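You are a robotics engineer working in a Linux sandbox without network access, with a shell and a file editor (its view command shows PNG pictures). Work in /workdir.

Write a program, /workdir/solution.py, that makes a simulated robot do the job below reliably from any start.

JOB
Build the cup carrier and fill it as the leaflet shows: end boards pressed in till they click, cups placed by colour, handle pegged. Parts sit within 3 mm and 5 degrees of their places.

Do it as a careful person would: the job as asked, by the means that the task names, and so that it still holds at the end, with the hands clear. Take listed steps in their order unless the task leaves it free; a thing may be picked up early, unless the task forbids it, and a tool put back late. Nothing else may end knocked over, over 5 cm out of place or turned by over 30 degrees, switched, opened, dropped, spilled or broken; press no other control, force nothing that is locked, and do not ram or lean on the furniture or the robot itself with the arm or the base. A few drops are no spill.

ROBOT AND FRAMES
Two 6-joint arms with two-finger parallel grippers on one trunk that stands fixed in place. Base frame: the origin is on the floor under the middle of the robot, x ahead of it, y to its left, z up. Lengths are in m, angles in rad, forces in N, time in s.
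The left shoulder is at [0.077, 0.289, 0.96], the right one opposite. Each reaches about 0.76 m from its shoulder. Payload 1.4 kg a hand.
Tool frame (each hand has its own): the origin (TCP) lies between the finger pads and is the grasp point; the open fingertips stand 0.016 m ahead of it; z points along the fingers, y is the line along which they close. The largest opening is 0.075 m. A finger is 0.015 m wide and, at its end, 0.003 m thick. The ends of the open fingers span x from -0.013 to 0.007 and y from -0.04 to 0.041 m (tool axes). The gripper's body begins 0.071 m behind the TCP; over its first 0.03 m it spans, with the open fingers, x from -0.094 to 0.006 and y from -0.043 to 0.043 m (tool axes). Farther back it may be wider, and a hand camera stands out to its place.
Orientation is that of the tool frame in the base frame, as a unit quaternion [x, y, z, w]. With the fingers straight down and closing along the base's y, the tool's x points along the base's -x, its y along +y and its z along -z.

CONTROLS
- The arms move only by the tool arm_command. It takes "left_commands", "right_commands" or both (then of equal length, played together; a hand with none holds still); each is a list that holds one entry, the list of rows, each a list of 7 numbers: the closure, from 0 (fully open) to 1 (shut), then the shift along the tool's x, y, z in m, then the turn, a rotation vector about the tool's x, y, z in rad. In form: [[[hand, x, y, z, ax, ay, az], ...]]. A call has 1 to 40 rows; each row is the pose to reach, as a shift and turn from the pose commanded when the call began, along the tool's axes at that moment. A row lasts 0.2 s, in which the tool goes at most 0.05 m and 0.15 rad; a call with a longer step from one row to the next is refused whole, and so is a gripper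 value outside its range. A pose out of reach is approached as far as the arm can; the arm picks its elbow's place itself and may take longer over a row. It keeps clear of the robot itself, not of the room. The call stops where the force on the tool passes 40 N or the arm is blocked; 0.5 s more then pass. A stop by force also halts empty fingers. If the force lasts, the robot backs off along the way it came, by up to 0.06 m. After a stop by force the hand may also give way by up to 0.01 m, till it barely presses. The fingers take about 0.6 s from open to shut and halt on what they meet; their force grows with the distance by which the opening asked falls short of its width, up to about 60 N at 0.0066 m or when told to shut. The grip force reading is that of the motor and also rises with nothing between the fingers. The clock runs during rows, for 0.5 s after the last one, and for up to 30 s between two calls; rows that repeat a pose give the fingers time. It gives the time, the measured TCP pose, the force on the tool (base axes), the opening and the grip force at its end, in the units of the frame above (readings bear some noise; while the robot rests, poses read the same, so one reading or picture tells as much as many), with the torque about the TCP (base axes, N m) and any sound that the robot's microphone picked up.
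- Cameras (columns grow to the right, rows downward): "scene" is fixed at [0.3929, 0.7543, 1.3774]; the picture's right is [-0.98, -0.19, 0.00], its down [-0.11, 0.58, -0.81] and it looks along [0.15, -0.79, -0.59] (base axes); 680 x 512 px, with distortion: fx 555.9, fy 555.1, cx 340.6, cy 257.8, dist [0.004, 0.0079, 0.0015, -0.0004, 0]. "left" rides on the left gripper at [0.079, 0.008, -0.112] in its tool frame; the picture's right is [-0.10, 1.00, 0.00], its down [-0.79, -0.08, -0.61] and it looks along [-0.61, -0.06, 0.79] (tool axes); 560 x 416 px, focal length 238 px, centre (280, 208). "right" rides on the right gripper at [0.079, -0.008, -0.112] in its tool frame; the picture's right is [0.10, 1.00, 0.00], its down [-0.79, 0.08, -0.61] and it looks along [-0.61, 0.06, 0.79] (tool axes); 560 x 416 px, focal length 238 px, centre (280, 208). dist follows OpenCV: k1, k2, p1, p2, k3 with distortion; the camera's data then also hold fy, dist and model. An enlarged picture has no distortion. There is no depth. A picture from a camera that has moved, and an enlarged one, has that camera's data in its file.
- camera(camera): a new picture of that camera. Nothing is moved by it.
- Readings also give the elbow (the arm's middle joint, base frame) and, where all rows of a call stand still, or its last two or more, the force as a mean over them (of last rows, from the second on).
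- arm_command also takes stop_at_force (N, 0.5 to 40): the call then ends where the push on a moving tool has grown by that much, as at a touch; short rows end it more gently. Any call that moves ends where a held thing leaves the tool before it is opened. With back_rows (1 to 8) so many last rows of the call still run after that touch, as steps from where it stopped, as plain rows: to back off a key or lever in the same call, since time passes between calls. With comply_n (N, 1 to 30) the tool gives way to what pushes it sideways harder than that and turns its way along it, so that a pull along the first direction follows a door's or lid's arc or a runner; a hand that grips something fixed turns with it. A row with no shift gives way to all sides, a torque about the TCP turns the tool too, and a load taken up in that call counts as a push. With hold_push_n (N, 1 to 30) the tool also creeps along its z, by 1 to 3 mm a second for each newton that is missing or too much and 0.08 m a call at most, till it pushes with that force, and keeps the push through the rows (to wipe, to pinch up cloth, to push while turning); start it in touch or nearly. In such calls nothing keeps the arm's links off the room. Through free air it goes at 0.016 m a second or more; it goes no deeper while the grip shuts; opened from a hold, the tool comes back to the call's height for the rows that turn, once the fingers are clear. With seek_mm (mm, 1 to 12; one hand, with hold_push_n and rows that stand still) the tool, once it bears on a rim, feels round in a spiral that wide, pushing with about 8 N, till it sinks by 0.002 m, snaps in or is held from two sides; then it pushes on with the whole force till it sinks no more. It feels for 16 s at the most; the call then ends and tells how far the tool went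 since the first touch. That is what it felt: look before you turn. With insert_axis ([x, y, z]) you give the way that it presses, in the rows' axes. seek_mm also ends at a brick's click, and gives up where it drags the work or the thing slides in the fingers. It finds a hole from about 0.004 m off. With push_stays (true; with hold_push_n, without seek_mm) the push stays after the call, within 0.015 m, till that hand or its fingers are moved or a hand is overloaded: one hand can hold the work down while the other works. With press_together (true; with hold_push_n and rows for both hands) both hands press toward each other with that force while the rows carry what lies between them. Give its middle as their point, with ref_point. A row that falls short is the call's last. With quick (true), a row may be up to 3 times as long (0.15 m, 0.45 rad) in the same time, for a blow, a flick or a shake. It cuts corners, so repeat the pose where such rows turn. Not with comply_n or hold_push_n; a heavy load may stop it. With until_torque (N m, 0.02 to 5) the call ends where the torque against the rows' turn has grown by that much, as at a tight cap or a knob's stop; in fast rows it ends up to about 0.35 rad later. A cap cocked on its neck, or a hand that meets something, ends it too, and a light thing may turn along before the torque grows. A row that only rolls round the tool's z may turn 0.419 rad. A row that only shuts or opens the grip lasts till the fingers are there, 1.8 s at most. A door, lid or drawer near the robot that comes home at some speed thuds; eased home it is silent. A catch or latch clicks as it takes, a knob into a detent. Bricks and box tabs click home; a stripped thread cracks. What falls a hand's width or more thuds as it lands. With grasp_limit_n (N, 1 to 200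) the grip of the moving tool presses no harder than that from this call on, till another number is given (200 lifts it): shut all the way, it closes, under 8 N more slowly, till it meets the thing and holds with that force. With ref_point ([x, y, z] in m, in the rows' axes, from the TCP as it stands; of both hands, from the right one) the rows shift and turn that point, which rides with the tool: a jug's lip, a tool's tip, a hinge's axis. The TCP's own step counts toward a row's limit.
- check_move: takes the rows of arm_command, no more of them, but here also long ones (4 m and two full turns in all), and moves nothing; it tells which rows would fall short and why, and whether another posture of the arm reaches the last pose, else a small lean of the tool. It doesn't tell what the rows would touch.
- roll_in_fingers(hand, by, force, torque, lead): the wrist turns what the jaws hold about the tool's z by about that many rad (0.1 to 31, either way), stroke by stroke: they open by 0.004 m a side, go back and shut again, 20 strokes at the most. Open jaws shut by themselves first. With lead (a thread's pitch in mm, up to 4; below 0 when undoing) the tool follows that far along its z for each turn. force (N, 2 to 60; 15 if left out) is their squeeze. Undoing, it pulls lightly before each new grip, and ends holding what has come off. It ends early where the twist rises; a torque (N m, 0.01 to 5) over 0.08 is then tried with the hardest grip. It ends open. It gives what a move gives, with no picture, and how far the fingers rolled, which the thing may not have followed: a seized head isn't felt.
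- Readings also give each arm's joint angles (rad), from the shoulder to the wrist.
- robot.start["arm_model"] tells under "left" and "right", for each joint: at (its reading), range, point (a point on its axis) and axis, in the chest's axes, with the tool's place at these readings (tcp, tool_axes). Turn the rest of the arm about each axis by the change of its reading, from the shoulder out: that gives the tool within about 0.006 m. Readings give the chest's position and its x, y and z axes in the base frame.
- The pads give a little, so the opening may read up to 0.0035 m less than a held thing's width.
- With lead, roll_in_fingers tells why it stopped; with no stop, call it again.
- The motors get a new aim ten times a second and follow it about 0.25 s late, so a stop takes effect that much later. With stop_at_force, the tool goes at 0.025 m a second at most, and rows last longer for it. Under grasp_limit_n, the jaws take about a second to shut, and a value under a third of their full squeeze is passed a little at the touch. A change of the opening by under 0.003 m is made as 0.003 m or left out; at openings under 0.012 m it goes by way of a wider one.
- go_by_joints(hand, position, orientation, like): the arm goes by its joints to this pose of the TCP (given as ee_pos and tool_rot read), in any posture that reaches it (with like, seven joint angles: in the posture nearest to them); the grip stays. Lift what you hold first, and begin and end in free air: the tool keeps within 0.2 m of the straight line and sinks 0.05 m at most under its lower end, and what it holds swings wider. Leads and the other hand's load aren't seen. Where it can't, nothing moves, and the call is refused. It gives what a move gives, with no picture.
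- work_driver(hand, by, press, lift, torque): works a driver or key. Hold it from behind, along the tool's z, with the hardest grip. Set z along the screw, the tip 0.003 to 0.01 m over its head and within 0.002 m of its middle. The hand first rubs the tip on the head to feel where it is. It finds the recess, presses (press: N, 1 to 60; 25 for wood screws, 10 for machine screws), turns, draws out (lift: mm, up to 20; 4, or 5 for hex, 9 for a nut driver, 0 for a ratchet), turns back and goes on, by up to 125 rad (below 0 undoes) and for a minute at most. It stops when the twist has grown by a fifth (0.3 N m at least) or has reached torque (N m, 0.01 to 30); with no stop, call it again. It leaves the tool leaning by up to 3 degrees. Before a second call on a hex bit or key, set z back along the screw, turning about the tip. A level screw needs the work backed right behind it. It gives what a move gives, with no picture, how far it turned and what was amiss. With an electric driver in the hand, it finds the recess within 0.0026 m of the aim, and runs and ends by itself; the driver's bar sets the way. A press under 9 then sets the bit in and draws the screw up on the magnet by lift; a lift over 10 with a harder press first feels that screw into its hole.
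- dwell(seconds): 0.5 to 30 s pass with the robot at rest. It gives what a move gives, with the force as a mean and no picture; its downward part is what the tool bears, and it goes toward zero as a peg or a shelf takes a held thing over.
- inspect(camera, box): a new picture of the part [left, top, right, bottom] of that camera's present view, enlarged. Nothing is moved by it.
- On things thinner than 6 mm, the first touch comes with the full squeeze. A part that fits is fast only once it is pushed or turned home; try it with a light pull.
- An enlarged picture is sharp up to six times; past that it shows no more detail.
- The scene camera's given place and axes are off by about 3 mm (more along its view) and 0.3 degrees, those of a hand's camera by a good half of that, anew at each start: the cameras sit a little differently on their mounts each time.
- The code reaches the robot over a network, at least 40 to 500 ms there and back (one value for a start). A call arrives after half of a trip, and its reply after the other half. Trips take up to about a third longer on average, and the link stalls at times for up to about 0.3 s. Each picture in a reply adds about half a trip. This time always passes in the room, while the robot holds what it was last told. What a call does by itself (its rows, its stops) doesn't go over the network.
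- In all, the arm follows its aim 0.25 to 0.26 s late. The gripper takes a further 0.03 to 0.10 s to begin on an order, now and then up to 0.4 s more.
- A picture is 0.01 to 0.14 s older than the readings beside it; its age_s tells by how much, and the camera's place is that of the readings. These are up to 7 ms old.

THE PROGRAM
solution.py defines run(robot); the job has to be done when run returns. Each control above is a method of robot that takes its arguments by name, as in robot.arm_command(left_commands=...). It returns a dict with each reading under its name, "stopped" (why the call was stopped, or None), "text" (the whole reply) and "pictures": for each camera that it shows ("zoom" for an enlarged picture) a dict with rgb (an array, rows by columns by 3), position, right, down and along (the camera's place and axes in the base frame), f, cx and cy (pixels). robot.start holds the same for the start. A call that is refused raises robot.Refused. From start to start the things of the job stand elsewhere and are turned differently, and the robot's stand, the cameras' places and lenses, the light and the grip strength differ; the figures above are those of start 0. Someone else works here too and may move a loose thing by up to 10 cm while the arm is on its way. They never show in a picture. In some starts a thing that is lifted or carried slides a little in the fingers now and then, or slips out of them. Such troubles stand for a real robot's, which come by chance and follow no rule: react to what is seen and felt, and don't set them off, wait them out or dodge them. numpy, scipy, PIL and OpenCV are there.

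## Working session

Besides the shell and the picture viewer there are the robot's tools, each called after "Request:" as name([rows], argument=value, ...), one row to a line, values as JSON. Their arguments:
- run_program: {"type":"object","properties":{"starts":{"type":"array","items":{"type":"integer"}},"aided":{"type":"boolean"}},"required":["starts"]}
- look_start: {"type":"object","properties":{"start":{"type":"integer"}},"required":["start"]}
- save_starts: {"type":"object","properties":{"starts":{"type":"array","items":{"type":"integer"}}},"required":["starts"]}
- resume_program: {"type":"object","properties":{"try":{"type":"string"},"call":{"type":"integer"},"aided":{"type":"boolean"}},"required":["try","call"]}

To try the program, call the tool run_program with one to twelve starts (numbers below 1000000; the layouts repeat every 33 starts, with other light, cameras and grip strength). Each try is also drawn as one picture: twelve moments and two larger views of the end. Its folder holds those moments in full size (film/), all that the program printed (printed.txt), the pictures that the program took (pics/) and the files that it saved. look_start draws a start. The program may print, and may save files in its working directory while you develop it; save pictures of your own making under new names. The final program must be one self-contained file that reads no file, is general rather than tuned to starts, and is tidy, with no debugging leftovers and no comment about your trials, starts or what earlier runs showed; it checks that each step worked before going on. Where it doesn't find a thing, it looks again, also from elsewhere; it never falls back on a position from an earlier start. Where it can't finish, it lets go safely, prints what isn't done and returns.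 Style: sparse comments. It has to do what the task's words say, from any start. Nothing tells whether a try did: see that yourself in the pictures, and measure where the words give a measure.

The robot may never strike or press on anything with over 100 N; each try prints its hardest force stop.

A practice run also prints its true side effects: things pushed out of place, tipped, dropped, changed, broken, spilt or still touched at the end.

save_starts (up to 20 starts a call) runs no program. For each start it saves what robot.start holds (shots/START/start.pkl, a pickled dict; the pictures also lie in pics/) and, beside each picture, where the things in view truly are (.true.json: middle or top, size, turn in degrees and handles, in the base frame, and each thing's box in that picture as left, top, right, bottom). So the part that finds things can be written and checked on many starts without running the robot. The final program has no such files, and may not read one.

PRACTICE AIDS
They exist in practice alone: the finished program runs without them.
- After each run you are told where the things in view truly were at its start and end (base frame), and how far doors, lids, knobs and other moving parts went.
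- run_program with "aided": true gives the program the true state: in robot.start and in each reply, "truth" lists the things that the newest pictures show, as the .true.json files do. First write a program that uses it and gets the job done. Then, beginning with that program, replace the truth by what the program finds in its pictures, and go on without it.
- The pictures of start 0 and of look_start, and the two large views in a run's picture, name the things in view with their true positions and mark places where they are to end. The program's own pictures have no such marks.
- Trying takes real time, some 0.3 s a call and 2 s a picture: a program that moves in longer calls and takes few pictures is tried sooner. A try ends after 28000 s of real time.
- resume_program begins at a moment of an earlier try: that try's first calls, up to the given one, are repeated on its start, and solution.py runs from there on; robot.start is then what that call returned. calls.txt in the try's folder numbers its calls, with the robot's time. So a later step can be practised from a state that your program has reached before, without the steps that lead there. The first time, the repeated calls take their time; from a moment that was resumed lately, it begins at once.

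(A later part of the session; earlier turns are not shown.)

```bash
cd /workdir; cat dev/src/l_handling.py
```

```text
# ---------------------------------------------------------------- taking, fitting and putting down

IN_HAND = np.array([3 * MM, 1 * MM, 3 * MM, 0.7 * DEG, 3 * DEG, 0.7 * DEG])
CUP_IN_HAND = np.array([2 * MM, 1 * MM, 2 * MM, 0.4 * DEG, 0.4 * DEG, 0.4 * DEG])
LEANS = [turn(x=a * DEG) for a in (-5, 5)]


def relabel(part, T):
    """Gives a part another of the poses that it can't be told apart in."""
    spin, node = inv(part.world()) @ T, part if part.parent.seat is None else part.parent
    node.T = node.T @ spin
    if node.seat is not None:
        node.seat = node.seat @ spin


class Handling(Cell):
    def approach(self, part, hand, grasp, pick):
        """Brings the open hand over a part and looks at it, and at what is round it, from there."""
        relabel(part, pick.part)
        self.make_room(hand, pick.joints[[0, -1]])
        hand.open(grasp.wide)
        self.travel(hand, pick.joints[-1])
        self.look([(hand, np.vstack([corners(part) + 0.06 * d for d in (EX, EY, -EX, -EY)]))], part)
        hand.slide(pose(0.75 * HOVER * way_up(hand.tool.T)) @ part.world() @ grasp.T)
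        self.look([(hand, corners(part))], part)

    def grip(self, part, hand, grasp, T, back):
        """Eases the open hand onto a part that is at T, and shuts it."""
        opening = (1 - hand.closure) * OPEN
        for distance in (0.02, 0.02, 0):
            target = pose(distance * back) @ T @ grasp.T
            if norm(np.cross(target[:3, 3] - hand.tool.T[:3, 3], back)) > 1.5 * MM or not distance:
                hand.slide(target, 0.25)
        spy('at', tw(inv(T @ grasp.T) @ hand.tool.T))  #DBG
        hand.shut(KINDS[part.shape].squeeze)
        spy('shut', hand.width, tw(inv(T @ grasp.T) @ hand.tool.T))  #DBG
        if abs(hand.width - grasp.width + MM) > 3.5 * MM:
            self.let_go(hand, opening, back)
            raise Upset(f'the {part.name} was missed', None if part.chain()[-1].name != 'foot' else part, 2)

    def let_go(self, hand, width, back=None):
        hand.load = None
        hand.relax()
        hand.open(width)
        hand.slide(pose(HOVER * (way_up(hand.tool.T) if back is None else back)) @ hand.tool.T, 0.25)

    def hold(self, part, hand, grasp):
        off = twist(inv(hand.tool.T) @ part.world() @ grasp.T) * IN_PLANE
        part.parent = seated(untwist(off), hand.tool, CUP_IN_HAND if KINDS[part.shape] is CUP else IN_HAND)
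        part.T, part.share, hand.load, hand.grasp = inv(grasp.T), 1.0, part, grasp
        self.fallen.discard(part)

    def check_hold(self, hand):
        """Where a look has shown that the part slid in the fingers, the plan has to be made anew."""
        part, slid = hand.load, untwist(twist(hand.load.parent.T) * IN_PLANE)
        if has_slid(slid, 8):
            self.hold(part, hand, Grasp(inv(slid @ part.T), hand.grasp.width / MM, 2, hand.grasp.fitting,
                                        spare=KINDS[part.shape].spare))
            raise Slid(f'the {part.name} slid in the fingers')

    def take(self, part, hand, grasp, pick):
        self.approach(part, hand, grasp, pick)
        up = way_up(hand.tool.T)
        self.grip(part, hand, grasp, part.world(), up)
        self.hold(part, hand, grasp)
        hand.slide(pose(HOVER * up) @ hand.tool.T, free=False)

    def lower(self, hand, option):
        """Brings what the hand holds down onto the bare table."""
        part = hand.load
        self.make_room(hand, option.joints[[0, -1]])
        self.travel(hand, option.joints[-1])
        self.look([(hand, np.vstack([corners(part), corners(part, option.part)]))], part)
        self.check_hold(hand)
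        for height in (0.015, 0.002):
            hand.slide(shift(z=height) @ option.part @ inv(part.world()) @ hand.tool.T, 0.2, free=height > 0.01)
        hand.press(-3.5 * EZ)

    def set_down(self, hand, option):
        part = hand.load
        self.lower(hand, option)
        heading = math.atan2(*part.world()[1::-1, 2]) if part.shape is PEG else yaw_of(option.part)
        part.parent = Node('foot', T=flat(*part.world()[:2, 3], heading), play=LOOSE)
        part.T = RESTS[part.shape][0][0]
        self.let_go(hand, hand.grasp.wide)
        self.look([(hand, corners(part))], part)

    def hand_over(self, giver, joints, grasp, spin, start):
        """Holds a part out in the air, where the other hand, coming from the joint angles `start`, takes it."""
        part, taker = giver.load, self.other(giver)
        self.park(taker)
        self.travel(giver, joints)
        taker.open(grasp.wide)
        if not self.try_travel(taker, start):
            raise Upset(f'the {taker.name} hand has no clear way')
        for distance in (0.035, None):
            self.look([(hand, corners(part)) for hand in self.hands], part)
            if distance:
                taker.slide(part.world() @ spin @ grasp.T @ shift(z=-distance), 0.25)
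        self.grip(part, taker, grasp, part.world() @ spin, -taker.tool.T[:3, 2])
        part.T = part.T @ spin
        self.hold(part, taker, grasp)
        self.let_go(giver, giver.grasp.wide, -giver.tool.T[:3, 2])
        self.park(giver)

    def drag(self, handle, hand, grasp, pick, stations):
        """Slides the carrier over the table through the stations, by one of its own parts."""
        foot = handle.chain()[-1]
        start = foot.T
        self.make_room(hand, hand.joints_for(stations @ inv(start) @ pick.part @ grasp.T)[0])
        self.approach(handle, hand, grasp, pick)
        self.grip(handle, hand, grasp, handle.world() @ upright(handle.parent), EZ)
        hold = inv(foot.T) @ hand.tool.T
        tools = stations @ inv(start) @ foot.T @ hold
        try:
            hand.drive(hand.joints_for(tools)[0], 0.25, -3 * EZ, free=False)
            lag = levelled(tools[-1] @ inv(hold)) @ inv(levelled(hand.tool.T @ inv(hold)))
            spy('dragged', tw(inv(tools[-1]) @ hand.tool.T), hand.force)  #DBG
            hand.slide(between(tools[-1], lag @ tools[-1], 0.8), 0.2, -3 * EZ, free=False)
            spy('dragged', tw(inv(tools[-1]) @ hand.tool.T), hand.force)  #DBG
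            hand.relax()
        finally:
            foot.T = levelled(hand.tool.T @ inv(hold))
            self.let_go(hand, grasp.narrow)
        self.look([(hand, corners(self.family(handle)[0]))], handle, LEANS[:2 * (handle.shape is LONG)])

    def rake(self, bar, hand, joints, T):
        """Draws the shut fingers through the joints, so that they bring the bar to about T."""
        self.make_room(hand, joints)
        hand.open(0)
        self.travel(hand, joints[0])
        tools = inv(bar.world()) @ np.array([hand.pose_at(q) for q in joints[1:]])
        self.look([(hand, corners(bar))], bar)
        tools = bar.world() @ tools
        for tool in (shift(z=0.022) @ tools[0], tools[0]):
            hand.slide(tool, 0.25)
        hand.drive(np.clip(hand.joints_for(tools[1:])[0], Q_LOW, Q_HIGH), 0.25, free=False)
        bar.parent.T = T @ inv(bar.T)
        hand.open(OPEN)
        self.find_again(bar)


def misfit(part, goal=None):
    """How far each corner of a part, or each end of a round one's axis, is from its place, in that place's axes."""
    X = part.shape.corners * ([0, 0, 1] if len(KINDS[part.shape].turns) > 2 else 1)
    goal = part.parent.parent.world() @ part.parent.seat if goal is None else goal
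    return apply(inv(goal) @ part.world(), X) - X


def upright(seat):
    """What would turn a seated part back to how it should stand, leaving it where it is."""
    return pose(r=(inv(seat.T) @ seat.seat)[:3, :3])


class Fitting:
    """Puts a part into its seat, or sets it right there, while the other hand looks on."""
    plunge = 5 * MM

    def __init__(self, cell, part, hand, grasp, seat):
        self.cell, self.part, self.hand, self.grasp, self.seat = cell, part, hand, grasp, seat
        self.kind, self.watched, self.lead = KINDS[part.shape], False, np.zeros(3)

    def goal(self, depth=0.0):
        return self.seat.parent.world() @ self.seat.seat @ pose(-self.kind.way * depth)

    def inward(self):
        return self.goal()[:3, :3] @ self.kind.way

    def aim(self, depth, lead=0):
        hold = inv(self.part.world()) @ self.hand.tool.T if self.hand.load else self.grasp.T
        return self.goal(depth) @ pose(self.bias(depth) + lead) @ hold

    def bias(self, depth):
        """By how much the part is to be beside its line at this depth."""
        return np.zeros(3)

    def depth(self):
        return -(misfit(self.part, self.goal()) @ self.kind.way).mean()

    def stray(self, end=1):
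        """By how much the corners of the leading end (1) or of the other one (-1) are off their lines."""
        shape, way = self.part.shape, self.kind.way
        off = misfit(self.part, self.goal())[end * (shape.corners - shape.centre) @ way > 0]
        return (off - self.bias(self.depth())) * (1 - abs(way))

    def aside(self):
        return norm(self.stray(), axis=1).max()

    def learn(self, miss):
        """A soft arm strays the same way each time, so the next move leads it the other way."""
        self.lead = np.clip(self.lead - miss, -5 * MM, 5 * MM)

    def sits(self):
        return self.clicked() and norm(misfit(self.part), axis=1).max() < self.kind.leeway

    def clicked(self):
        if self.part.shape is not END or 'snap' in self.hand.heard:
            self.cell.home.add(self.part)
        return self.part in self.cell.home

    def watch(self, depth):
        dots, hand = self.part.shape.dots, self.hand
        leading = dots[np.argsort(-dots @ self.kind.way)[:len(dots) // 4:len(dots) // 200 + 1]]
        joints = hand.joints_for(np.array([self.aim(depth + 0.01), self.aim(depth / 2), self.aim(0)]))[0]
        self.watched = self.cell.watch(self.cell.other(hand), apply(self.goal(depth), leading), [*joints, hand.q])

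    def look(self, guesses=()):
        focus = np.vstack([corners(self.part), corners(self.part, self.goal())])
        hands = [self.hand, self.cell.other(self.hand)][:1 + self.watched]
        self.cell.look([(hand, focus) for hand in hands], self.part, guesses)
        self.note('seen', tw(self.part.parent.T if self.hand.load else np.eye(4)))  #DBG

    def note(self, word, *more):  #DBG
        spy('    ', word, tw(inv(self.goal()) @ self.part.world()), self.hand.force, *more)  #DBG

    def close_in(self, depth, aside, along, goes):
        """Small moves scatter, so they are repeated till the readings are near enough (mm)."""
        for _ in range(goes):
            if self.aside() < aside * MM and abs(self.depth() - depth) < along * MM:
                break
            self.hand.slide(self.aim(depth), 0.15)
            self.note('again')  #DBG

    def line_up(self, depth):
        if self.aside() > 0.035:
            raise Upset(f'the {self.part.name} has strayed from its seat')
        self.hand.slide(self.aim(depth), 0.2)
        self.look()
        self.close_in(depth, 1.4, 3, 2)

    def enter(self, mouth, goes):
        """One go at an opening: line up, move in softly, and jiggle where the part stands on the rim."""
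        self.line_up(mouth + 5 * MM)
        self.hand.slide(self.aim(mouth - self.plunge, self.lead), 0.15, free=False)
        self.note('in')  #DBG
        if self.depth() > mouth - 4 * MM:
            self.hand.shake(2.5 * self.inward(), min(1 + 0.1 * goes, 1.4))
            self.note('shaken')  #DBG
        if self.depth() > mouth - 2.5 * MM:
            self.learn(0.6 * self.stray().mean(0))

    def next_mouth(self, inside=4 * MM):
        """The opening that the part has yet to enter, or 0."""
        return max([0, *self.kind.mouths[self.kind.mouths < self.depth() + inside]])

    def bring_home(self, goes):
        hand, push = self.hand, self.kind.push
        hand.slide(self.aim(0), 0.15, free=False)
        self.note('down')  #DBG
        if self.depth() > 3 * MM:
            hand.shake(3 * self.inward())
        hand.press(min(push * (1 + 0.6 * goes), push + 3 * goes + 9 * (push < 30)) * self.inward())
        self.note('pressed')  #DBG
        hand.press(np.zeros(3))
        self.look()
        return abs(self.depth()) < 2 * MM and self.clicked()

    def insert(self):
        """Works the part through its openings; tells whether it is past the last of them."""
        goes, last = 0, None
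        for _ in range(24):
            mouth = self.next_mouth()
            goes, last = goes + 1 if mouth == last else 0, mouth
            if goes > (7 if mouth else 3):
                break
            if not goes:
                self.lead = np.zeros(3)
            try:
                if mouth:
                    self.enter(mouth, goes)
                elif self.bring_home(goes):
                    break
            except Stopped:
                pass
        return not mouth

    def release(self):
        off = twist(inv(self.goal()) @ self.part.world())
        play = 1.5 * self.kind.play + np.r_[abs(self.kind.way), 0, 0, 0]
        self.seat.T = self.seat.seat @ untwist(np.clip(off, -play, play))
        self.part.parent, self.part.T = self.seat, np.eye(4)
        self.cell.let_go(self.hand, self.grasp.narrow, -self.inward())
        self.look(LEANS[:2 * (self.part.shape is LONG)])
        spy('SITS', self.part.name, norm(misfit(self.part), axis=1).max())  #DBG

    def grip_again(self):
        T = self.part.world() @ upright(self.seat)
        self.cell.grip(self.part, self.hand, self.grasp, T, -self.inward())
        self.cell.hold(self.part, self.hand, self.grasp)
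        self.look()

    def work(self):
        hand, sag = self.hand, self.hand.sag
        self.watch(self.kind.mouths[0] if hand.load else 0)
        self.look()
        if hand.load:
            self.cell.check_hold(hand)
        for goes in range(4):
            if not hand.load:
                if self.sits():
                    break
                self.grip_again()
            if not self.insert():
                raise Upset(f'the {self.part.name} does not go in')
            hand.sag = (sag + hand.sag) / 2
            self.release()
        return goes > 0

    def run(self):
        """Tells whether the part was touched. After a trouble it stays if it is well in, and is else drawn out."""
        hand, hover = self.hand, self.kind.mouths[0] + 0.02
        joints = hand.joints_for(self.aim(hover))[0]
        self.cell.travel(hand, raised(hand, joints, 0.025) if hand.load and self.kind.way[2] else joints)
        hand.heard = ''
        try:
            return self.work()
        except Upset as upset:
            if hand.load and upset.lost is not hand.load:
                if self.depth() < self.kind.mouths[-1] - 6 * MM and self.aside() < 5 * MM:
                    self.release()
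                elif self.depth() < hover - 8 * MM:
                    hand.slide(pose((self.depth() - hover) * self.inward()) @ hand.tool.T, 0.2, free=False)
            raise


class CrossFitting(Fitting):
    def slats(self):
        return [n for n in self.cell.family(self.seat) if n.shape is LONG]

    def bias(self, depth):
        """The long slats may lean, so their tops are met half way."""
        offsets = [wrap(apply(inv(self.goal()) @ n.world(), [0, 0, 0.029])[0], PITCH * MM) for n in self.slats()]
        return EX * (min(offsets) + max(offsets)) / 2 * (depth > 0.012)

    def release(self):
        for slat in self.slats():
            slat.parent.play = np.minimum(slat.parent.play, self.kind.play)
        super().release()


class CupFitting(Fitting):
    plunge = 10 * MM

    def bias(self, depth):
        """It comes down clear of the end board."""
        return self.seat.seat[0, :3] * -0.11 * self.seat.seat[0, 3] * (depth > 0.055)

    def bring_home(self, goes):
        if self.depth() > 6 * MM:
            self.line_up(4 * MM)
        self.close_in(0.3 * MM, 0.8, 1.2, 8)
        self.look()
        return self.aside() < (1.1 + 0.2 * goes) * MM and self.depth() < 2 * MM


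class BarFitting(Fitting):
    def enter(self, mouth, goes):
        if not goes:
            self.watch(mouth)
        super().enter(mouth, goes)
        self.look()

    def bring_home(self, goes):
        self.hand.slide(self.aim(0), 0.15)
        if self.depth() > 3 * MM:
            self.hand.shake(3 * self.inward())
        self.close_in(0, 3, 0.7, 6)
        self.look()
        return abs(self.depth()) < MM


def slanting(grasp):
    return grasp.T[2, 2] > -0.85


class PegFitting(Fitting):
    """A peg is a push fit and would turn in slanting fingers, so these only start it, if others can take over."""

    def __init__(self, cell, part, hand, grasp, seat):
        super().__init__(cell, part, hand, grasp, seat)
        grasps = [g for _, g in reach(cell.spaces(part), PEG, [self.goal()], True)]
        self.enough = 0.0185 if slanting(grasp) and not all(map(slanting, grasps)) else 0.7 * MM

    def bias(self, depth):
        """On its way in it takes the bar to the middle."""
        return self.seat.seat[0, :3] * -misfit(self.seat.parent)[:, 0].mean() * (depth < 0.012)

    def sits(self):
        return self.depth() < self.enough + 0.8 * MM and norm(self.bias(self.enough)) < KINDS[BAR].leeway

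    def enter(self, mouth, goes):
        super().enter(mouth, goes)
        self.look()

    def next_mouth(self):
        """It sticks as soon as its tip is in."""
        return super().next_mouth(0.5 * MM if self.aside() < 1.8 * MM else 4 * MM)

    def bring_home(self, goes):
        """It goes in bit by bit, under a push that grows only while it stands still."""
        hand, push = self.hand, 4
        hand.shut(200)
        for k in range(40):
            before = self.depth()
            if before < self.enough - goes * 0.3 * MM or push > (30 if before < 0.019 else 18):
                break
            hand.slide(self.aim(max(before - 3 * MM, 0), self.lead), 0.15, push * self.inward(), free=False)
            self.note('step', push, self.lead * 1e3)  #DBG
            self.learn(0.4 * self.stray(-1).mean(0))
            push += 2 * (before - self.depth() < 1.2 * MM)
            if k % 4 == 3:
                self.look()
        if self.enough < MM:
            hand.press(min(push + 4 + 3 * goes, 33) * self.inward())
        hand.press(np.zeros(3))
        self.look()
        if self.depth() < 1.5 * MM:
            self.centre_bar()
        return self.depth() < self.enough + 0.6 * MM

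    def centre_bar(self):
        bar, hand = self.seat.parent, self.hand
        along = bar.world()[:3, 0]
        for least in (1.4 * MM, 0.9 * MM, 0.9 * MM):
            off = (self.part.world() - self.goal())[:3, 3] @ along + misfit(bar)[:, 0].mean()
            if abs(off) < least:
                break
            hand.slide(pose(-off * along) @ hand.tool.T, 0.15)
            self.note('centred', off)  #DBG


def fit_in(cell, part, hand, grasp, seat):
    fittings = {CROSS: CrossFitting, BAR: BarFitting, PEG: PegFitting, **dict.fromkeys(CUPS.values(), CupFitting)}
    return fittings.get(part.shape, Fitting)(cell, part, hand, grasp, seat).run()
```

```bash
cd /workdir; cat dev/src/m_job.py
```

```text
# ---------------------------------------------------------------- the job

DETOUR = 8
EASY = 4.5


def unhandiness(places):
    """How badly the carrier stands for the steps to come: it is best near the robot, and crosswise."""
    x, y, askew = places[..., 0, 3], places[..., 1, 3], np.arcsin(np.minimum(abs(places[..., 0, 0]), 1))
    return 40 * np.maximum(x - 0.38, 0) + 20 * abs(y) + 5 * np.maximum(askew - 0.25, 0)


def hooks(bearing, side):
    """Poses, in the bar's axes, of shut fingers behind its end, and how poor a hold each of them has."""
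    hull = hull_at(0)
    for heading, lean, roll in itertools.product(range(-45, 46, 15), (10, 20, 30, 37, 43, 48, 53, 57), (0, -50, 50, -70, 70)):
        tool = hanging(0, 0, 0, bearing + heading, lean) @ turn(z=roll * DEG)
        X = apply(tool, hull)
        for bite, behind in ((0.013, 0.015), (0.007, 0.011)):
            tips = X[X[:, 2] < X[:, 2].min() + bite]
            if norm(tips[:, :2], axis=1).max() < 0.05:
                x, y, _ = tips[np.argmin(side * tips[:, 1])]
                yield (shift(-0.103 - x, side * behind - y, 0.008 - bite - X[:, 2].min()) @ tool,
                       8 * tool[1, 2] ** 2 + abs(roll) / 30 + 400 * (0.013 - bite))


class Job(Handling):
    def __init__(self, robot):
        super().__init__(robot)
        self.steps, self.lost, self.off, self.drags = [], [], {}, 0
        self.troubles, self.mends = Counter(), Counter()

    def begin(self):
        base = Node('base', BASE)
        views = survey(self.hands, base) or survey(self.hands, base)
        if not views:
            raise Failed('the base was not found')
        self.base = loose('base', BASE, base.T)
        stock = Stock(views, self.base)
        self.things, self.stock, self.bounds = stock.things, stock.all, stock.bounds
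        self.steps = [stock.plates[:3], stock.plates[3:5], stock.plates[5:], stock.cups, [stock.bar], stock.pegs]
        self.cups, self.bar, self.pegs = stock.cups, stock.bar, stock.pegs

    def host(self, shape):
        return self.bar if shape is PEG else self.base

    def fitted(self, part):
        return part.chain()[-1] is self.base.parent

    def vacant(self, shape):
        taken = [n.world()[:3, 3] for n in self.family(self.base) if n.shape is shape]
        host = self.host(shape)
        frame = host.world() if self.fitted(host) else self.base.world() @ PLACES[BAR][0]
        return [T for T in frame @ np.array(PLACES[shape]) if all(norm(T[:3, 3] - p) > 0.015 for p in taken)]

    def picks(self, part):
        for hand in self.hands:
            if hand.load is part:
                return {(hand, hand.grasp): Option(part.world(), None, 0)}
        return reach(self.spaces(part), part.shape, [part.world()])

    def puts(self, part):
        return reach(self.spaces(part), part.shape, self.vacant(part.shape), True)

    def prospects(self, places, parts, picks):
        """For each place of the carrier, what it would cost to fill each seat of these parts."""
        to_base, costs = inv(self.base.world()), []
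        around = tree_of(*(apply(to_base, n.dots()) for n in self.family(self.base)))
        for shape in dict.fromkeys(part.shape for part in parts):
            keys = [(hand, grasp) for hand in self.hands for grasp in KINDS[shape].grasps if grasp.fitting]
            partners = {key: DETOUR for key in keys if shape in RESTS}
            for part, key in itertools.product(parts, keys):
                if part.shape is shape and key in picks[part]:
                    partners[key] = min(partners.get(key, np.inf), picks[part][key].cost)
            costs += [outlook(places, shape, to_base @ T, partners, around) for T in self.vacant(shape)]
        return np.minimum(costs, 30)

    def plan_drag(self, parts, picks):
        """A way to slide the carrier to where the parts go in more easily, if that is worth it."""
        carrier, start, next_up = self.family(self.base), self.base.parent.T, parts
        filled, ahead = any(n in carrier for n in self.cups), parts[0].shape in (LONG, CROSS, END)
        if parts[0] in self.cups and not filled:
            parts = parts + [n for n in (self.bar, *self.pegs) if n in self.things]
            picks = {**picks, **{n: self.picks(n) for n in parts if n not in picks}}

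        def hindrance():
            return 20 * (not self.puts(parts[0])) + 20 * (not any(map(self.picks, next_up)))

        def rate(places):
            return self.prospects(places, parts, picks).sum(0) + ahead * unhandiness(places)

        costs = self.prospects(start[None], parts, picks)[:, 0]
        now = costs.sum() + hindrance()
        easy = costs.max() < 14 and now < EASY * len(parts) and ahead * unhandiness(start) < 4
        if easy or filled and now < costs.sum() + 1 and costs.max() < 20:
            return None
        return self.best_drag(rate, hindrance, now + ahead * unhandiness(start) - 2.5 - 0.15 * len(carrier))

    def plan_way(self, part):
        """A way to slide the carrier off from a part, where it is what keeps the hands from that."""
        def rate(places):
            return unhandiness(places) + 60 * np.maximum(0.35 - norm(places[..., :2, 3] - part.middle()[:2], axis=-1), 0)

        carrier = self.family(self.base)
        beside = norm(apply(inv(self.base.world()), part.dots())[:, :2] / BASE.hi[:2], np.inf, axis=1).min() > 1.02
        if beside and (part is self.bar or reach(self.spaces(part, *carrier), part.shape, [part.world()])):
            return self.best_drag(rate, lambda: 0, rate(self.base.parent.T) + 1)
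        return None

    def best_drag(self, rate, hindrance, limit):
        """The drag that costs least, if under the limit: by `rate` for a place, and `hindrance` once there."""
        carrier, foot = self.family(self.base), self.base.parent
        handles = [n for n in carrier if n.shape is END] or [n for n in carrier if n.shape is LONG]
        start, outline = foot.T, sparse(BASE.dots, 0.012)
        floor = Floor([n for n in self.things if n not in carrier], self.bounds)
        least = min(0.012, floor.room(start[None], outline)[0] - 2 * MM)
        yaws = yaw_of(start) + np.arange(-105, 106, 15) * DEG
        places = floor.places([[0.32, -0.12], [0.58, 0.13]], 0.02, yaws, outline, 0.014)
        if not handles or not len(places):
            return None
        moves = np.array([twist(inv(start) @ T) for T in places])
        costs = rate(places) + 4 * norm(moves[:, :2], axis=1) + 0.4 * abs(moves[:, 5])
        grips = [(handle, *key, pick) for handle in handles
                 for key, pick in reach(self.spaces(handle), handle.shape, [handle.world()]).items() if key[1].fitting]
        spaces, best = {hand: self.space(hand, carrier, False) for hand in self.hands}, (limit, None)
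        for k in np.argsort(costs):
            if costs[k] > best[0] - 0.5:
                break
            stations = np.array([between(start, places[k], s) for s in np.linspace(0, 1, 13)])
            if floor.room(stations, outline).min() < least:
                continue
            ways = []
            for handle, hand, grasp, pick in grips:
                tools = stations @ inv(start) @ pick.part @ grasp.T
                joints, cost = awkwardness(hand, np.vstack([tools, [shift(z=HOVER) @ tools[-1]]]))
                ways.append((costs[k] + 0.3 * (cost + pick.cost + grasp.cost), joints,
                             (handle, hand, grasp, pick, stations)))
            for cost, joints, plan in sorted(ways, key=first):
                if cost < best[0] and spaces[plan[1]].passes(joints[::3], hull_at(plan[2].width), 0.012):
                    foot.T = places[k]
                    best = min(best, (cost + hindrance(), plan), key=first)
                    foot.T = start
                    break
        spy('drag', round(limit, 1), round(best[0], 1), best[1] and (tw(start), tw(best[1][-1][-1]), best[1][0].name, best[1][1].name))  #DBG
        return best[1]

    def plan_relay(self, part, picks, puts):
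        """A spot on the table to which one grasp can bring the part and from which another can put it in."""
        if part.shape not in RESTS or not picks or not puts:
            return np.inf, None, None, None, None
        rest = RESTS[part.shape][0][0]
        yaws = np.arange(0, max(RESTS[part.shape][0][2], 1), 20) * DEG
        floor = Floor([n for n in self.things if n is not part], self.bounds)
        places = floor.places([[0.22, -0.52], [0.62, 0.53]], 0.03, yaws, sparse(apply(rest, part.shape.dots), 0.015), 0.025)
        costs = sum(outlook(places, part.shape, rest, {key: o.cost for key, o in ends.items()}) for ends in (picks, puts))
        costs = costs + 3 * norm(places[:, :2, 3] - part.middle()[:2], axis=1)
        spaces, best, tried = self.spaces(part), (np.inf, None, None, None, None), []
        for k in np.argsort(costs):
            if costs[k] > best[0] - 1 or costs[k] == np.inf or len(tried) > 40:
                break
            if all(norm(places[k] - T) > 0.05 for T in tried):
                tried.append(places[k])
                there = reach(spaces, part.shape, [places[k] @ rest], only={*picks, *puts})
                cost, *plan = pair(picks, there)
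                best = min(best, (cost + pair(there, puts)[0], *plan), key=first)
        return best

    def plan_handover(self, giver):
        """A pose in which to hold a part out, and the grasp with which the other hand takes it there."""
        part, taker, puts = giver.load, self.other(giver), self.puts(giver.load)
        kind, hold = KINDS[part.shape], inv(part.world()) @ giver.tool.T
        random, backs = np.random.default_rng(self.troubles.total()), np.array([shift(z=-k * 0.04) for k in range(3)])
        poses = np.tile(np.eye(4), (30000, 1, 1))
        poses[:, :3, :3] = Rotation.from_quat(random.normal(size=(len(poses), 4))).as_matrix()
        poses[:, :3, 3] = random.uniform([0.3, -0.1, 0.88], [0.52, 0.1, 1.05], (len(poses), 3))
        poses = poses @ pose(-part.shape.centre)
        giving, costs = awkwardness(giver, poses[:, None] @ hold @ backs[:2])
        poses, giving, costs = (a[np.argsort(costs)[:2500]] for a in (poses, giving, costs))
        fingers, plans = tree_of(apply(hold, hull_at(giver.grasp.wide))), []
        for grasp, spin in itertools.product(kind.grasps + kind.odd_grasps[2::16], kind.turns[::len(kind.turns) // 8 or 1]):
            gap = min(nearest(fingers, apply(spin @ grasp.T @ back, hull_at(grasp.wide))) for back in backs[:2])
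            if gap > 0.014:
                taking, total = awkwardness(taker, poses[:, None] @ spin @ grasp.T @ backs)
                total += costs + grasp.cost + tightness(gap - 0.008)
                total += puts[taker, grasp].cost if (taker, grasp) in puts else 2 * DETOUR + 3 * (not grasp.fitting)
                plans += [(total[k], giving[k], grasp, spin, taking[k]) for k in np.argsort(total)[:25]]
        near, clear = self.space(taker, [part], False), self.space(giver, shy=False)
        for cost, joints, grasp, spin, taking in sorted(plans, key=first)[:1500]:
            hull, load = hull_at(grasp.wide), np.vstack([hull_at(giver.grasp.wide), apply(inv(hold), part.shape.dots)])
            near.other, near.shyness = tree_of(*(n.dots() for n in giver.ghost(joints[0]))), 0
            if (cost < np.inf and near.apart(taking[-1], hull) > 0.029 and clear.gap(joints[0], load) > 0.025
                    and min(near.gap(q, hull) for q in taking) > 0.013):
                spy('handover', round(cost, 1), tw(grasp.T), joints[0], taking[0])  #DBG
                return joints[0], grasp, spin, taking[-1]
        return None

    def plan_rake(self, bar):
        """A stroke of shut fingers that swings one end of a far bar toward the robot."""
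        floor, outline = Floor([n for n in self.things if n is not bar], self.bounds), sparse(BAR.dots, 0.01)
        spaces, hull, best = self.spaces(bar), hull_at(0), (np.inf, None)
        for space, T, angle in itertools.product(spaces, alike(BAR, [bar.world()]), (15, 28, 42)):
            hand = space.hand
            shoulder = apply(inv(T), hand.limbs[0].T[:3, 3])
            side = -np.sign(shoulder[1])
            swings = [T @ shift(x=0.05) @ turn(z=side * a * DEG) @ shift(x=-0.05) for a in np.linspace(0, angle, 5)]
            if floor.room(np.array(swings[1:]), outline).min() < 0.006:
                continue
            after = min([12] + [o.cost + key[1].cost for key, o in reach(spaces, BAR, swings[-1:]).items()])
            after += 25 * norm(apply(swings[-1], [-0.1, 0, 0]) - hand.limbs[0].T[:3, 3])
            for tool, cost in hooks(math.atan2(-shoulder[1], -0.1 - shoulder[0]) / DEG, side):
                tools = [pose((S @ tool)[:3, 3], (T @ tool)[:3, :3]) for S in swings]
                away = shift(*(side * 0.012 * swings[-1][:3, 1])) @ tools[-1]
                joints, strain = awkwardness(hand, np.array([shift(z=HOVER) @ tools[0], *tools, away, shift(z=HOVER) @ away]))
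                if cost + strain + after < best[0] and min(space.gap(q, hull, 0) for q in joints) > 0.008:
                    best = cost + strain + after, (hand, joints, swings[-1])
        spy('rake', round(best[0], 1), best[1] and (tw(bar.world()), tw(best[1][2]), best[1][0].name, best[1][1][1]))  #DBG
        return best[1]

    def shift_carrier(self, plan):
        self.drags += 1
        self.drag(*plan)
        if any(map(self.fitted, self.cups)):
            self.touch_up()

    def put(self, hand, option, seat):
        self.make_room(hand, option.joints)
        fit_in(self, hand.load, hand, hand.grasp, seat)
        self.drags = 0

    def set_right(self, part):
        """Goes back to a part that seems not to be home in its seat; tells whether it had to be touched."""
        seat = part.parent
        goal = seat.parent.world() @ seat.seat
        options = reach(self.spaces(part), part.shape, [goal], True)
        if not options:
            return False
        hand, grasp = min(options, key=lambda k: k[1].cost + options[k].cost + 20 * (part.shape is PEG and slanting(k[1])))
        relabel(part, part.world() @ inv(goal) @ options[hand, grasp].part)
        self.make_room(hand, options[hand, grasp].joints)
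        hand.open(grasp.narrow)
        return fit_in(self, part, hand, grasp, seat)

    def review(self):
        """Looks at the whole carrier with both hands, and notes how far each part is off its place."""
        carrier = self.family(self.base)
        tops = np.vstack([apply(n.world(), n.shape.dots[n.shape.facing[:, 2] > 0.9][::15])
                          for n in carrier if n.shape.hue != 'wood'])
        hands = [hand for hand in self.hands if self.watch(hand, tops, [self.other(hand).q])] or self.hands
        self.look([(hand, np.vstack([corners(n) for n in carrier])) for hand in hands], self.base)
        self.off = {n: norm(misfit(n), axis=1).max() for n in carrier[1:]}
        spy('review', [(n.name, round(d / MM, 1)) for n, d in self.off.items()])  #DBG

    def mend(self, parts):
        """Sets right the first of the parts that a closer look finds off its place; tells whether there was one."""
        for part in parts:
            part = self.pegs[0] if part is self.bar and self.fitted(self.pegs[0]) else part
            self.mends[part] += 1
            if self.mends[part] <= 4 and self.set_right(part):
                return True
        return False

    def touch_up(self):
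        self.review()
        while self.mend([n for n in self.off if self.off[n] > KINDS[n.shape].leeway + 0.2 * MM]):
            self.review()

    def count(self, trouble):
        """How often a trouble has come since the last part went in."""
        key = trouble, sum(map(len, self.left()))
        self.troubles[key] += 1
        if self.troubles[key] > 6:
            raise Failed(f'{trouble}, time and again')
        return self.troubles[key]

    def renew_hold(self, hand, anyhow=True):
        """Gets another grasp on a held part, by way of the table or of the other hand."""
        part = hand.load
        goes = self.count(f'the {part.name} is held amiss')
        *_, option = self.plan_relay(part, self.picks(part), self.puts(part))
        if option:
            self.set_down(hand, option)
        elif goes != 4 and (plan := self.plan_handover(hand)):
            self.hand_over(hand, *plan)
        elif anyhow:
            self.put_aside(hand)
            raise Upset(f'the {part.name} had to be put aside', part)

    def salvage(self, parts):
        """Takes a part in any way at all, where no grasp leads on to its seat."""
        for which, part in itertools.product(range(3), parts):
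            kind = KINDS[part.shape]
            grasps = (kind.grasps, kind.close_grasps, kind.odd_grasps)[which]
            if picks := reach(self.spaces(*[part][:which < 2]), part.shape, [part.world()], grasps=grasps):
                (hand, grasp), pick = min(picks.items(), key=lambda p: p[0][1].cost + p[1].cost)
                spy('SALVAGE', part.name, which, hand.name, tw(grasp.T), pick.gap, pick.cost)  #DBG
                return self.take(part, hand, grasp, pick)
        raise Failed(f'the {parts[0].name} is out of reach')

    def fetch(self, picks):
        """Where the parts lie badly, the bar is raked nearer, the carrier makes way, or one is taken anyhow."""
        part = next(iter(picks))
        if part is self.bar and part not in self.fallen and (plan := self.plan_rake(part)):
            self.count('the bar lies too far off')
            self.rake(part, *plan)
        elif not picks[part] and self.drags < 3 and (plan := self.plan_way(part)):
            self.shift_carrier(plan)
        else:
            self.salvage(list(picks))

    def choose(self, picks, puts):
        """The part to go on with, the plan for it, and whether that leads straight to its seat."""
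        plans = {part: pair(picks[part], puts[part]) for part in picks}
        part = min(plans, key=lambda p: plans[p][0] + 5 * (p.shape.hue == 'white'))
        best = part, plans[part], True
        for p in picks if plans[part][0] > 11 else ():
            relay = self.plan_relay(p, picks[p], puts[p])
            if relay[0] + 1 < best[1][0]:
                best = p, relay, False
        return best

    def advance(self, parts):
        """Does the next thing that brings one of these parts nearer to its seat."""
        held = [hand.load for hand in self.hands if hand.load]
        if not any(part in self.things for part in parts):
            self.find_again(parts[0])
        parts = [part for part in parts if part in self.things]
        urgent = held or [part for part in parts if part in self.fallen]
        picks = {part: self.picks(part) for part in urgent or parts}
        if not any(picks.values()):
            return self.fetch(picks)
        if not urgent and self.drags < 4 and (plan := self.plan_drag(parts, picks)):
            return self.shift_carrier(plan)
        puts = {part: self.puts(part) for part in picks}
        part, (cost, hand, grasp, pick, put), direct = self.choose(picks, puts)
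        if hand is None:
            if held:
                return self.renew_hold(next(iter(picks[part]))[0])
            if not puts[part] and not urgent:
                raise Failed(f'the place of the {part.name} is out of reach')
            return self.fetch(picks)
        spy('PLAN', part.name, hand.name, direct, round(cost, 1), tw(grasp.T), pick.gap, put.gap, put.joints[0])  #DBG
        host = self.host(part.shape)
        seat = seated(inv(host.world()) @ put.part, host, KINDS[part.shape].play)
        if not held:
            self.take(part, hand, grasp, pick)
        if direct:
            self.put(hand, put, seat)
            if part in self.cups and all(map(self.fitted, self.cups)):
                self.touch_up()
        else:
            self.set_down(hand, put)

    def recover(self, upset):
        """Notes what is lost; where the same trouble keeps coming, the hands make a fresh start."""
        goes = self.count(str(upset))
        if upset.lost and goes >= upset.patience:
            self.lost.append(upset.lost)
        for hand in self.hands:
            if hand.load in self.lost:
                self.empty(hand)
            elif goes > 1 and not hand.load:
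                self.park(hand)
        for hand in self.hands:
            if hand.load and goes in (2, 4) and not self.lost and not isinstance(upset, Slid):
                self.renew_hold(hand, goes > 2)

    def left(self):
        return [[part for part in step if not self.fitted(part)] for step in self.steps]

    def proceed(self):
        """Does one more thing; tells whether that was the last."""
        while self.lost:
            self.find_again(self.lost[0])
            self.lost = [n for n in self.lost if n is not self.lost[0]]
        proud = [n for n in self.family(self.base)[1:] if -(misfit(n) @ KINDS[n.shape].way).mean() > 2.5 * MM]
        if not any(hand.load for hand in self.hands) and self.mend(proud):
            return False
        if parts := next(filter(None, self.left()), None):
            self.advance(parts)
        else:
            self.touch_up()
        return not parts

    def work(self):
        upset = None
        for _ in range(90):
            checkpoint(self)  #DBG
            try:
                if upset:
                    upset, last = None, upset
                    self.recover(last)
                if self.proceed():
                    return
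            except Upset as trouble:
                print(trouble)
                spy('UPSET', trouble)  #DBG
                upset = trouble
        raise Failed('it takes too many goes')

    def put_aside(self, hand):
        """Lowers what a hand still holds onto a free spot of the table, and lets go."""
        floor = Floor([n for n in self.things if n is not hand.load], self.bounds)
        X = hand.load.dots() - hand.tool.T[:3, 3]
        outline = sparse(X, 0.015)
        places = floor.places([[0.25, -0.5], [0.6, 0.5]], 0.03, [0], outline, 0.03).reshape(-1, 4, 4)
        tools = np.array([pose(T[:3, 3] - EZ * X[:, 2].min(), hand.tool.T[:3, :3]) for T in places]).reshape(-1, 4, 4)
        joints, cost = awkwardness(hand, np.stack([tools, shift(z=HOVER) @ tools], 1))
        cost -= 80 * np.minimum(floor.room(places, outline), 0.08)
        for k in np.argsort(cost)[:min(10, np.isfinite(cost).sum())]:
            if self.space(hand).gap(joints[k, 0], hull_at(OPEN)) > 0.01:
                self.travel(hand, joints[k, 1])
                hand.slide(tools[k], 0.2)
                break
        self.empty(hand)

    def finish(self, reviewed):
        """Leaves the hands empty and clear, and says what isn't done."""
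        for hand, tidy in itertools.product(self.hands, (self.put_aside, self.empty, self.park)):
            try:
                if hand.load or tidy == self.park:
                    tidy(hand)
            except (Failed, hand.robot.Refused) as trouble:
                print(trouble)
        missing = [part for parts in self.left() for part in parts]
        faults = {'not put in': [part.name for part in missing] if self.steps else ['everything'],
                  'not clicked in': [n.name for n in self.things if n.shape is END and n not in (*self.home, *missing)],
                  'off its place': [f'{part.name} by {d / MM:.1f} mm' for part, d in self.off.items() if d > 3 * MM]}
        for fault, names in faults.items():
            if names:
                print(f'{fault}:', ', '.join(names))
        if not any(faults.values()):
            print('the carrier is built, filled and pegged' if reviewed else 'the last check is not done')

    def empty(self, hand):
        part = hand.load
        part.parent, part.T = Node('foot', T=part.world(), play=LOOSE), np.eye(4)
        self.let_go(hand, min(OPEN, hand.grasp.width + 0.02))


def run(robot):
    job = Job(robot)
    try:
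        job.begin()
        job.work()
    except (Failed, robot.Refused) as trouble:
        print('giving up:', trouble)
        job.finish(False)
    else:
        job.finish(True)
```

```bash
cd /workdir/dev; cat off2.py; cat t83.py; cat spy.py live.py | head -150; cat ed.py
```

```text
from off import *
VERB=len(sys.argv)>2
if not VERB: spy=lambda *a:None;import dbg;dbg.spy=spy
class Dry(Job):
    def go(s,hand,q):
        s.make_room(hand,[q]);p=s.way_to(hand,q)
        if p is None: s.park(s.other(hand));p=s.way_to(hand,q)
        if p is None: s.out+='(noway)'
        hand.q=hand.goal=q;hand.refresh()
    def park(s,h): h.q=h.goal=backward(h.side,stance(h,PARKED))[0];h.refresh()
    def take(s,part,hand,grasp,pick):
        hand.width=grasp.wide;s.go(hand,pick.joints[-1]);s.c=pick.cost+grasp.cost;part.T=inv(part.parent.world())@hand.tool.T@inv(grasp.T);s.hold(part,hand,grasp);hand.width=grasp.width
    def touch_up(s): return {}
    def put(s,hand,o,seat):
        s.go(hand,o.joints[-1]);p=hand.load;host=s.host(p.shape);p.parent=seat;s.drags=0;p.T=np.eye(4);hand.load=None
        s.out+=f' {p.name}{hand.name[0]}{s.c+o.cost:.0f}'
    def set_down(s,hand,o):
        s.go(hand,o.joints[-1]);p=hand.load;rest=RESTS[p.shape][0][0]
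        p.parent=Node('foot',T=flat(*o.part[:2,3],yaw_of(o.part) if p.shape is not PEG else math.atan2(*o.part[1::-1,2])),play=LOOSE);p.T=rest;hand.load=None
        s.out+=f' ~{p.name}{hand.name[0]}{s.c+o.cost:.0f}'
    def drag(s,handle,hand,grasp,pick,st):
        s.go(hand,pick.joints[-1]);hand.q=hand.joints_for(shift(z=HOVER)@st[-1]@inv(st[0])@pick.part@grasp.T)[0];hand.refresh()
        s.base.parent.T=st[-1];s.out+=f' [{st[-1][0,3]:.2f},{st[-1][1,3]:.2f},{wrap(yaw_of(st[-1])/DEG-90,180)+90:.0f}]'
    def hand_over(s,giver,joints,grasp,spin,start):
        part,taker=giver.load,s.other(giver);s.park(taker);s.go(giver,joints);taker.width=grasp.wide
        if s.way_to(taker,start) is None: s.out+='(noway-taker)'
        taker.q=taker.goal=taker.joints_for(part.world()@spin@grasp.T)[0];taker.refresh();part.T=part.T@spin;s.hold(part,taker,grasp);taker.width=grasp.width
        giver.load=None;giver.width=giver.grasp.wide;giver.q=giver.joints_for(giver.tool.T@shift(z=-HOVER))[0];giver.refresh()
        if s.way_to(giver,backward(giver.side,stance(giver,PARKED))[0]) is None: s.out+='(noway-giver)'
        s.park(giver);s.out+=' HANDOVER'
    def rake(s,bar,hand,joints,T):
        s.go(hand,joints[0]);hand.q=joints[-1];hand.refresh();bar.parent.T=T@inv(bar.T);s.out+=' RAKE'+hand.name[0]
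def dry(n):
    H,S=world(n);J=Dry.__new__(Dry);J.hands=H;J.things=S.things;J.base=S.base;J.bar=S.bar
    E=pickle.load(open('env.pkl','rb'))[n];J.bounds=E['bounds'];J.things.append(loose('leaflet',LEAFLET,E['leaflet']))
    if E['stand'] is not None: J.things.append(loose('stand',STAND,E['stand']))
    if os.path.exists(f'st{n}.pkl'):
        for p,T in zip(S.pegs,[T for k,T in pickle.load(open(f'st{n}.pkl','rb'))['T'] if k=='peg']): p.T=RESTS[PEG][int(T[2,2]>.5)][0];p.parent.T=T@inv(p.T)
    J.home,J.fallen,J.lost=set(),set(),[];J.cups,J.pegs,J.off,J.drags,J.troubles,J.mends=S.cups,S.pegs,{},0,Counter(),Counter();J.steps=[S.plates[:3],S.plates[3:5],S.plates[5:],S.cups,[S.bar],S.pegs];B=S.base.world()
    J.out=f'{n:2d} [{B[0,3]:.2f},{B[1,3]:.2f},{wrap(yaw_of(B)/DEG-90,180)+90:.0f}]';t=time.time()
    try: J.work()
    except Failed as e: J.out+=' FAILED '+str(e)
    print(J.out,f'({time.time()-t:.0f}s)',flush=True);return J
if __name__=='__main__':
    for n in eval(sys.argv[1]): dry(n)
from off2 import *
import dbg
J,_=undump(sys.argv[1]);J.__class__=Dry;J.out='';t=time.time()
for h in J.hands: h.robot=None
try: J.work()
except Failed as e: J.out+=' FAILED '+str(e)
print(J.out,f'({time.time()-t:.0f}s)')
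import os,time,pickle,io
def spy(*a): print('  .',*a,flush=True)
def spy_reply(hand,reply): pass
def spy_look(*a): pass
def spy_fit(*a): pass
def checkpoint(*a): pass
def tw(T): d=twist(T); return np.round(np.r_[d[:3]*1e3,d[3:]/DEG],1)
def _named():
    G=globals();N={k:v for k,v in G.items() if isinstance(v,Shape) or (isinstance(v,type) and k in('Node','View','Hand','Job','Stock','Cell','Grasp','Option'))}
    for k in('FINGERS','LIMBS'): N.update({f'{k}{i}':s for i,s in enumerate(G[k])})
    N.update({f'g{j}_{i}':g for j,k in enumerate(KINDS.values()) for i,g in enumerate(k.grasps)})
    N.update({f'o{j}_{i}':g for j,k in enumerate(KINDS.values()) for i,g in enumerate(k.close_grasps+k.odd_grasps)})
    N.update({'cup'+k:s for k,s in CUPS.items()});return N
def dump(obj,f):
    ids={id(v):k for k,v in _named().items()}
    class P(pickle.Pickler):
        def persistent_id(s,o): return 'robot' if hasattr(type(o),'is_robot') and not isinstance(o,type) else ids.get(id(o))
    with open(f,'wb') as o: P(o).dump(obj)
def undump(f,robot=None):
    N=_named();N['robot']=robot
    class U(pickle.Unpickler):
        def persistent_load(s,k): return N[k]
    return U(open(f,'rb')).load()
def draw(view,nodes,hiders,sc=2,fit=None,gain=.7):
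    im=cv2.resize((255*(view.rgb/255.)**gain).astype(np.uint8),None,fx=sc,fy=sc,interpolation=cv2.INTER_CUBIC)
    for o in ([o for o in fit.lines if o.view is view] if fit else [Outline(view,n,hiders,7) for n in nodes]):
        if not len(o.X):continue
        uv=o.locate()
        if not fit:o.aim()
        for i,(u,a,s) in enumerate(zip(uv,o.along,o.span)):
            col=(0,255,255) if not fit else (0,255,0) if o.hold[i]>.4 else (255,0,255)
            p,q=[tuple(np.round(((u+k*a*s*.15+.5)*sc-.5)*16).astype(int)) for k in (-1,1)]
            cv2.line(im,p,q,col,1,cv2.LINE_AA,4)
    return im
def spy_move(*a): pass
def spy_views(*a): pass
np.set_printoptions(legacy='1.25',precision=4,suppress=True,linewidth=200)
class Proxy:
    is_robot=True;truth=[]
    def __init__(s,r): s.r,s.start,s.Refused,s.n,s.t=r,r.start,r.Refused,0,0
    def __getattr__(s,k):
        def f(**a):
            s.n+=1;out=getattr(s.r,k)(**a);s.t=out.get('time_s',s.t);s.truth=(s.truth+[out['truth']])[-2:] if 'truth' in out and k in('camera','inspect') else s.truth;return out
        return f
def spy(*a):
    with open('log.txt','a') as f: print(f'{PX.n} {PX.t:.0f}s',*a,file=f)
def spy_reply(hand,reply):
    t=[l for l in reply['text'].splitlines() if not l.startswith(('left_','right_','time_s','chest','left joints','right joints'))]
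    if t: spy('   reply',hand.name,' | '.join(t)[:260])
def spy_look(job,views,*a):
    for v in views: v.tones={}
    dump((job,views,*a),f'look{PX.n:04d}.pkl')
def spy_fit(job,views,fit,subject):
    with open('truth.pkl','ab') as f: pickle.dump(dict(n=PX.n,truth=PX.truth[-len(views):],subject=job.things.index(subject),held=[job.things.index(h.load) for h in job.hands if h.load],est=[(n.name,n.world(),n.middle(),n.chain()[-1] is job.base.parent) for n in job.things]),f)
    ims=[draw(v,None,None,1,fit) for v in views];h=max(i.shape[0] for i in ims)
    cv2.imwrite(f'look{PX.n:04d}.jpg',np.hstack([np.pad(i,((0,h-i.shape[0]),(0,0),(0,0))) for i in ims])[...,::-1])
def checkpoint(job): spy('checkpoint');dump((job,PX.n),f'ck{PX.n:04d}.pkl')
def spy_move(h,before,drag,pace,free):
    with open('moves.pkl','ab') as f: pickle.dump(dict(n=PX.n,side=h.side,q0=before,q=h.q,goal=h.goal,drag=drag,sag=h.sag.copy(),push=h.push,pace=pace,free=free,load=h.load and h.load.name,force=h.force),f)
_run=run
def run(robot):
    global PX
    PX=Proxy(robot);t=time.time()
    try:
        if RESUME:
            job,PX.n=undump(RESUME,PX);Job.begin=lambda s:s.__dict__.update(job.__dict__);_run(PX)
        else: _run(PX)
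    except Exception as e:
        import traceback;spy(traceback.format_exc());print('EXC',repr(e))
    spy('end',round(time.time()-t),round(time.process_time()))
def spy_views(views,family,known):
    cv2.imwrite(f'look{PX.n:04d}.jpg',draw(views[-1],family,family+known,1)[...,::-1])
    for v in views: v.tones={}
    dump((views,family,known),f'find{PX.n:04d}.pkl')
import sys
def rep(f,a,b,n=1):
    p='/workdir/dev/src/'+f;s=open(p).read()
    assert s.count(a)>=1,(f,a)
    assert n==0 or s.count(a)==n,(f,a,s.count(a))
    open(p,'w').write(s.replace(a,b))
def cut(f,a,z,b):
    "replace from the start of a up to (not including) z; z=None: to the end"
    p='/workdir/dev/src/'+f;s=open(p).read()
    assert s.count(a)==1,(f,a,s.count(a))
    i=s.index(a);j=len(s) if z is None else s.index(z,i+1)
    open(p,'w').write(s[:i]+b+s[j:])
```

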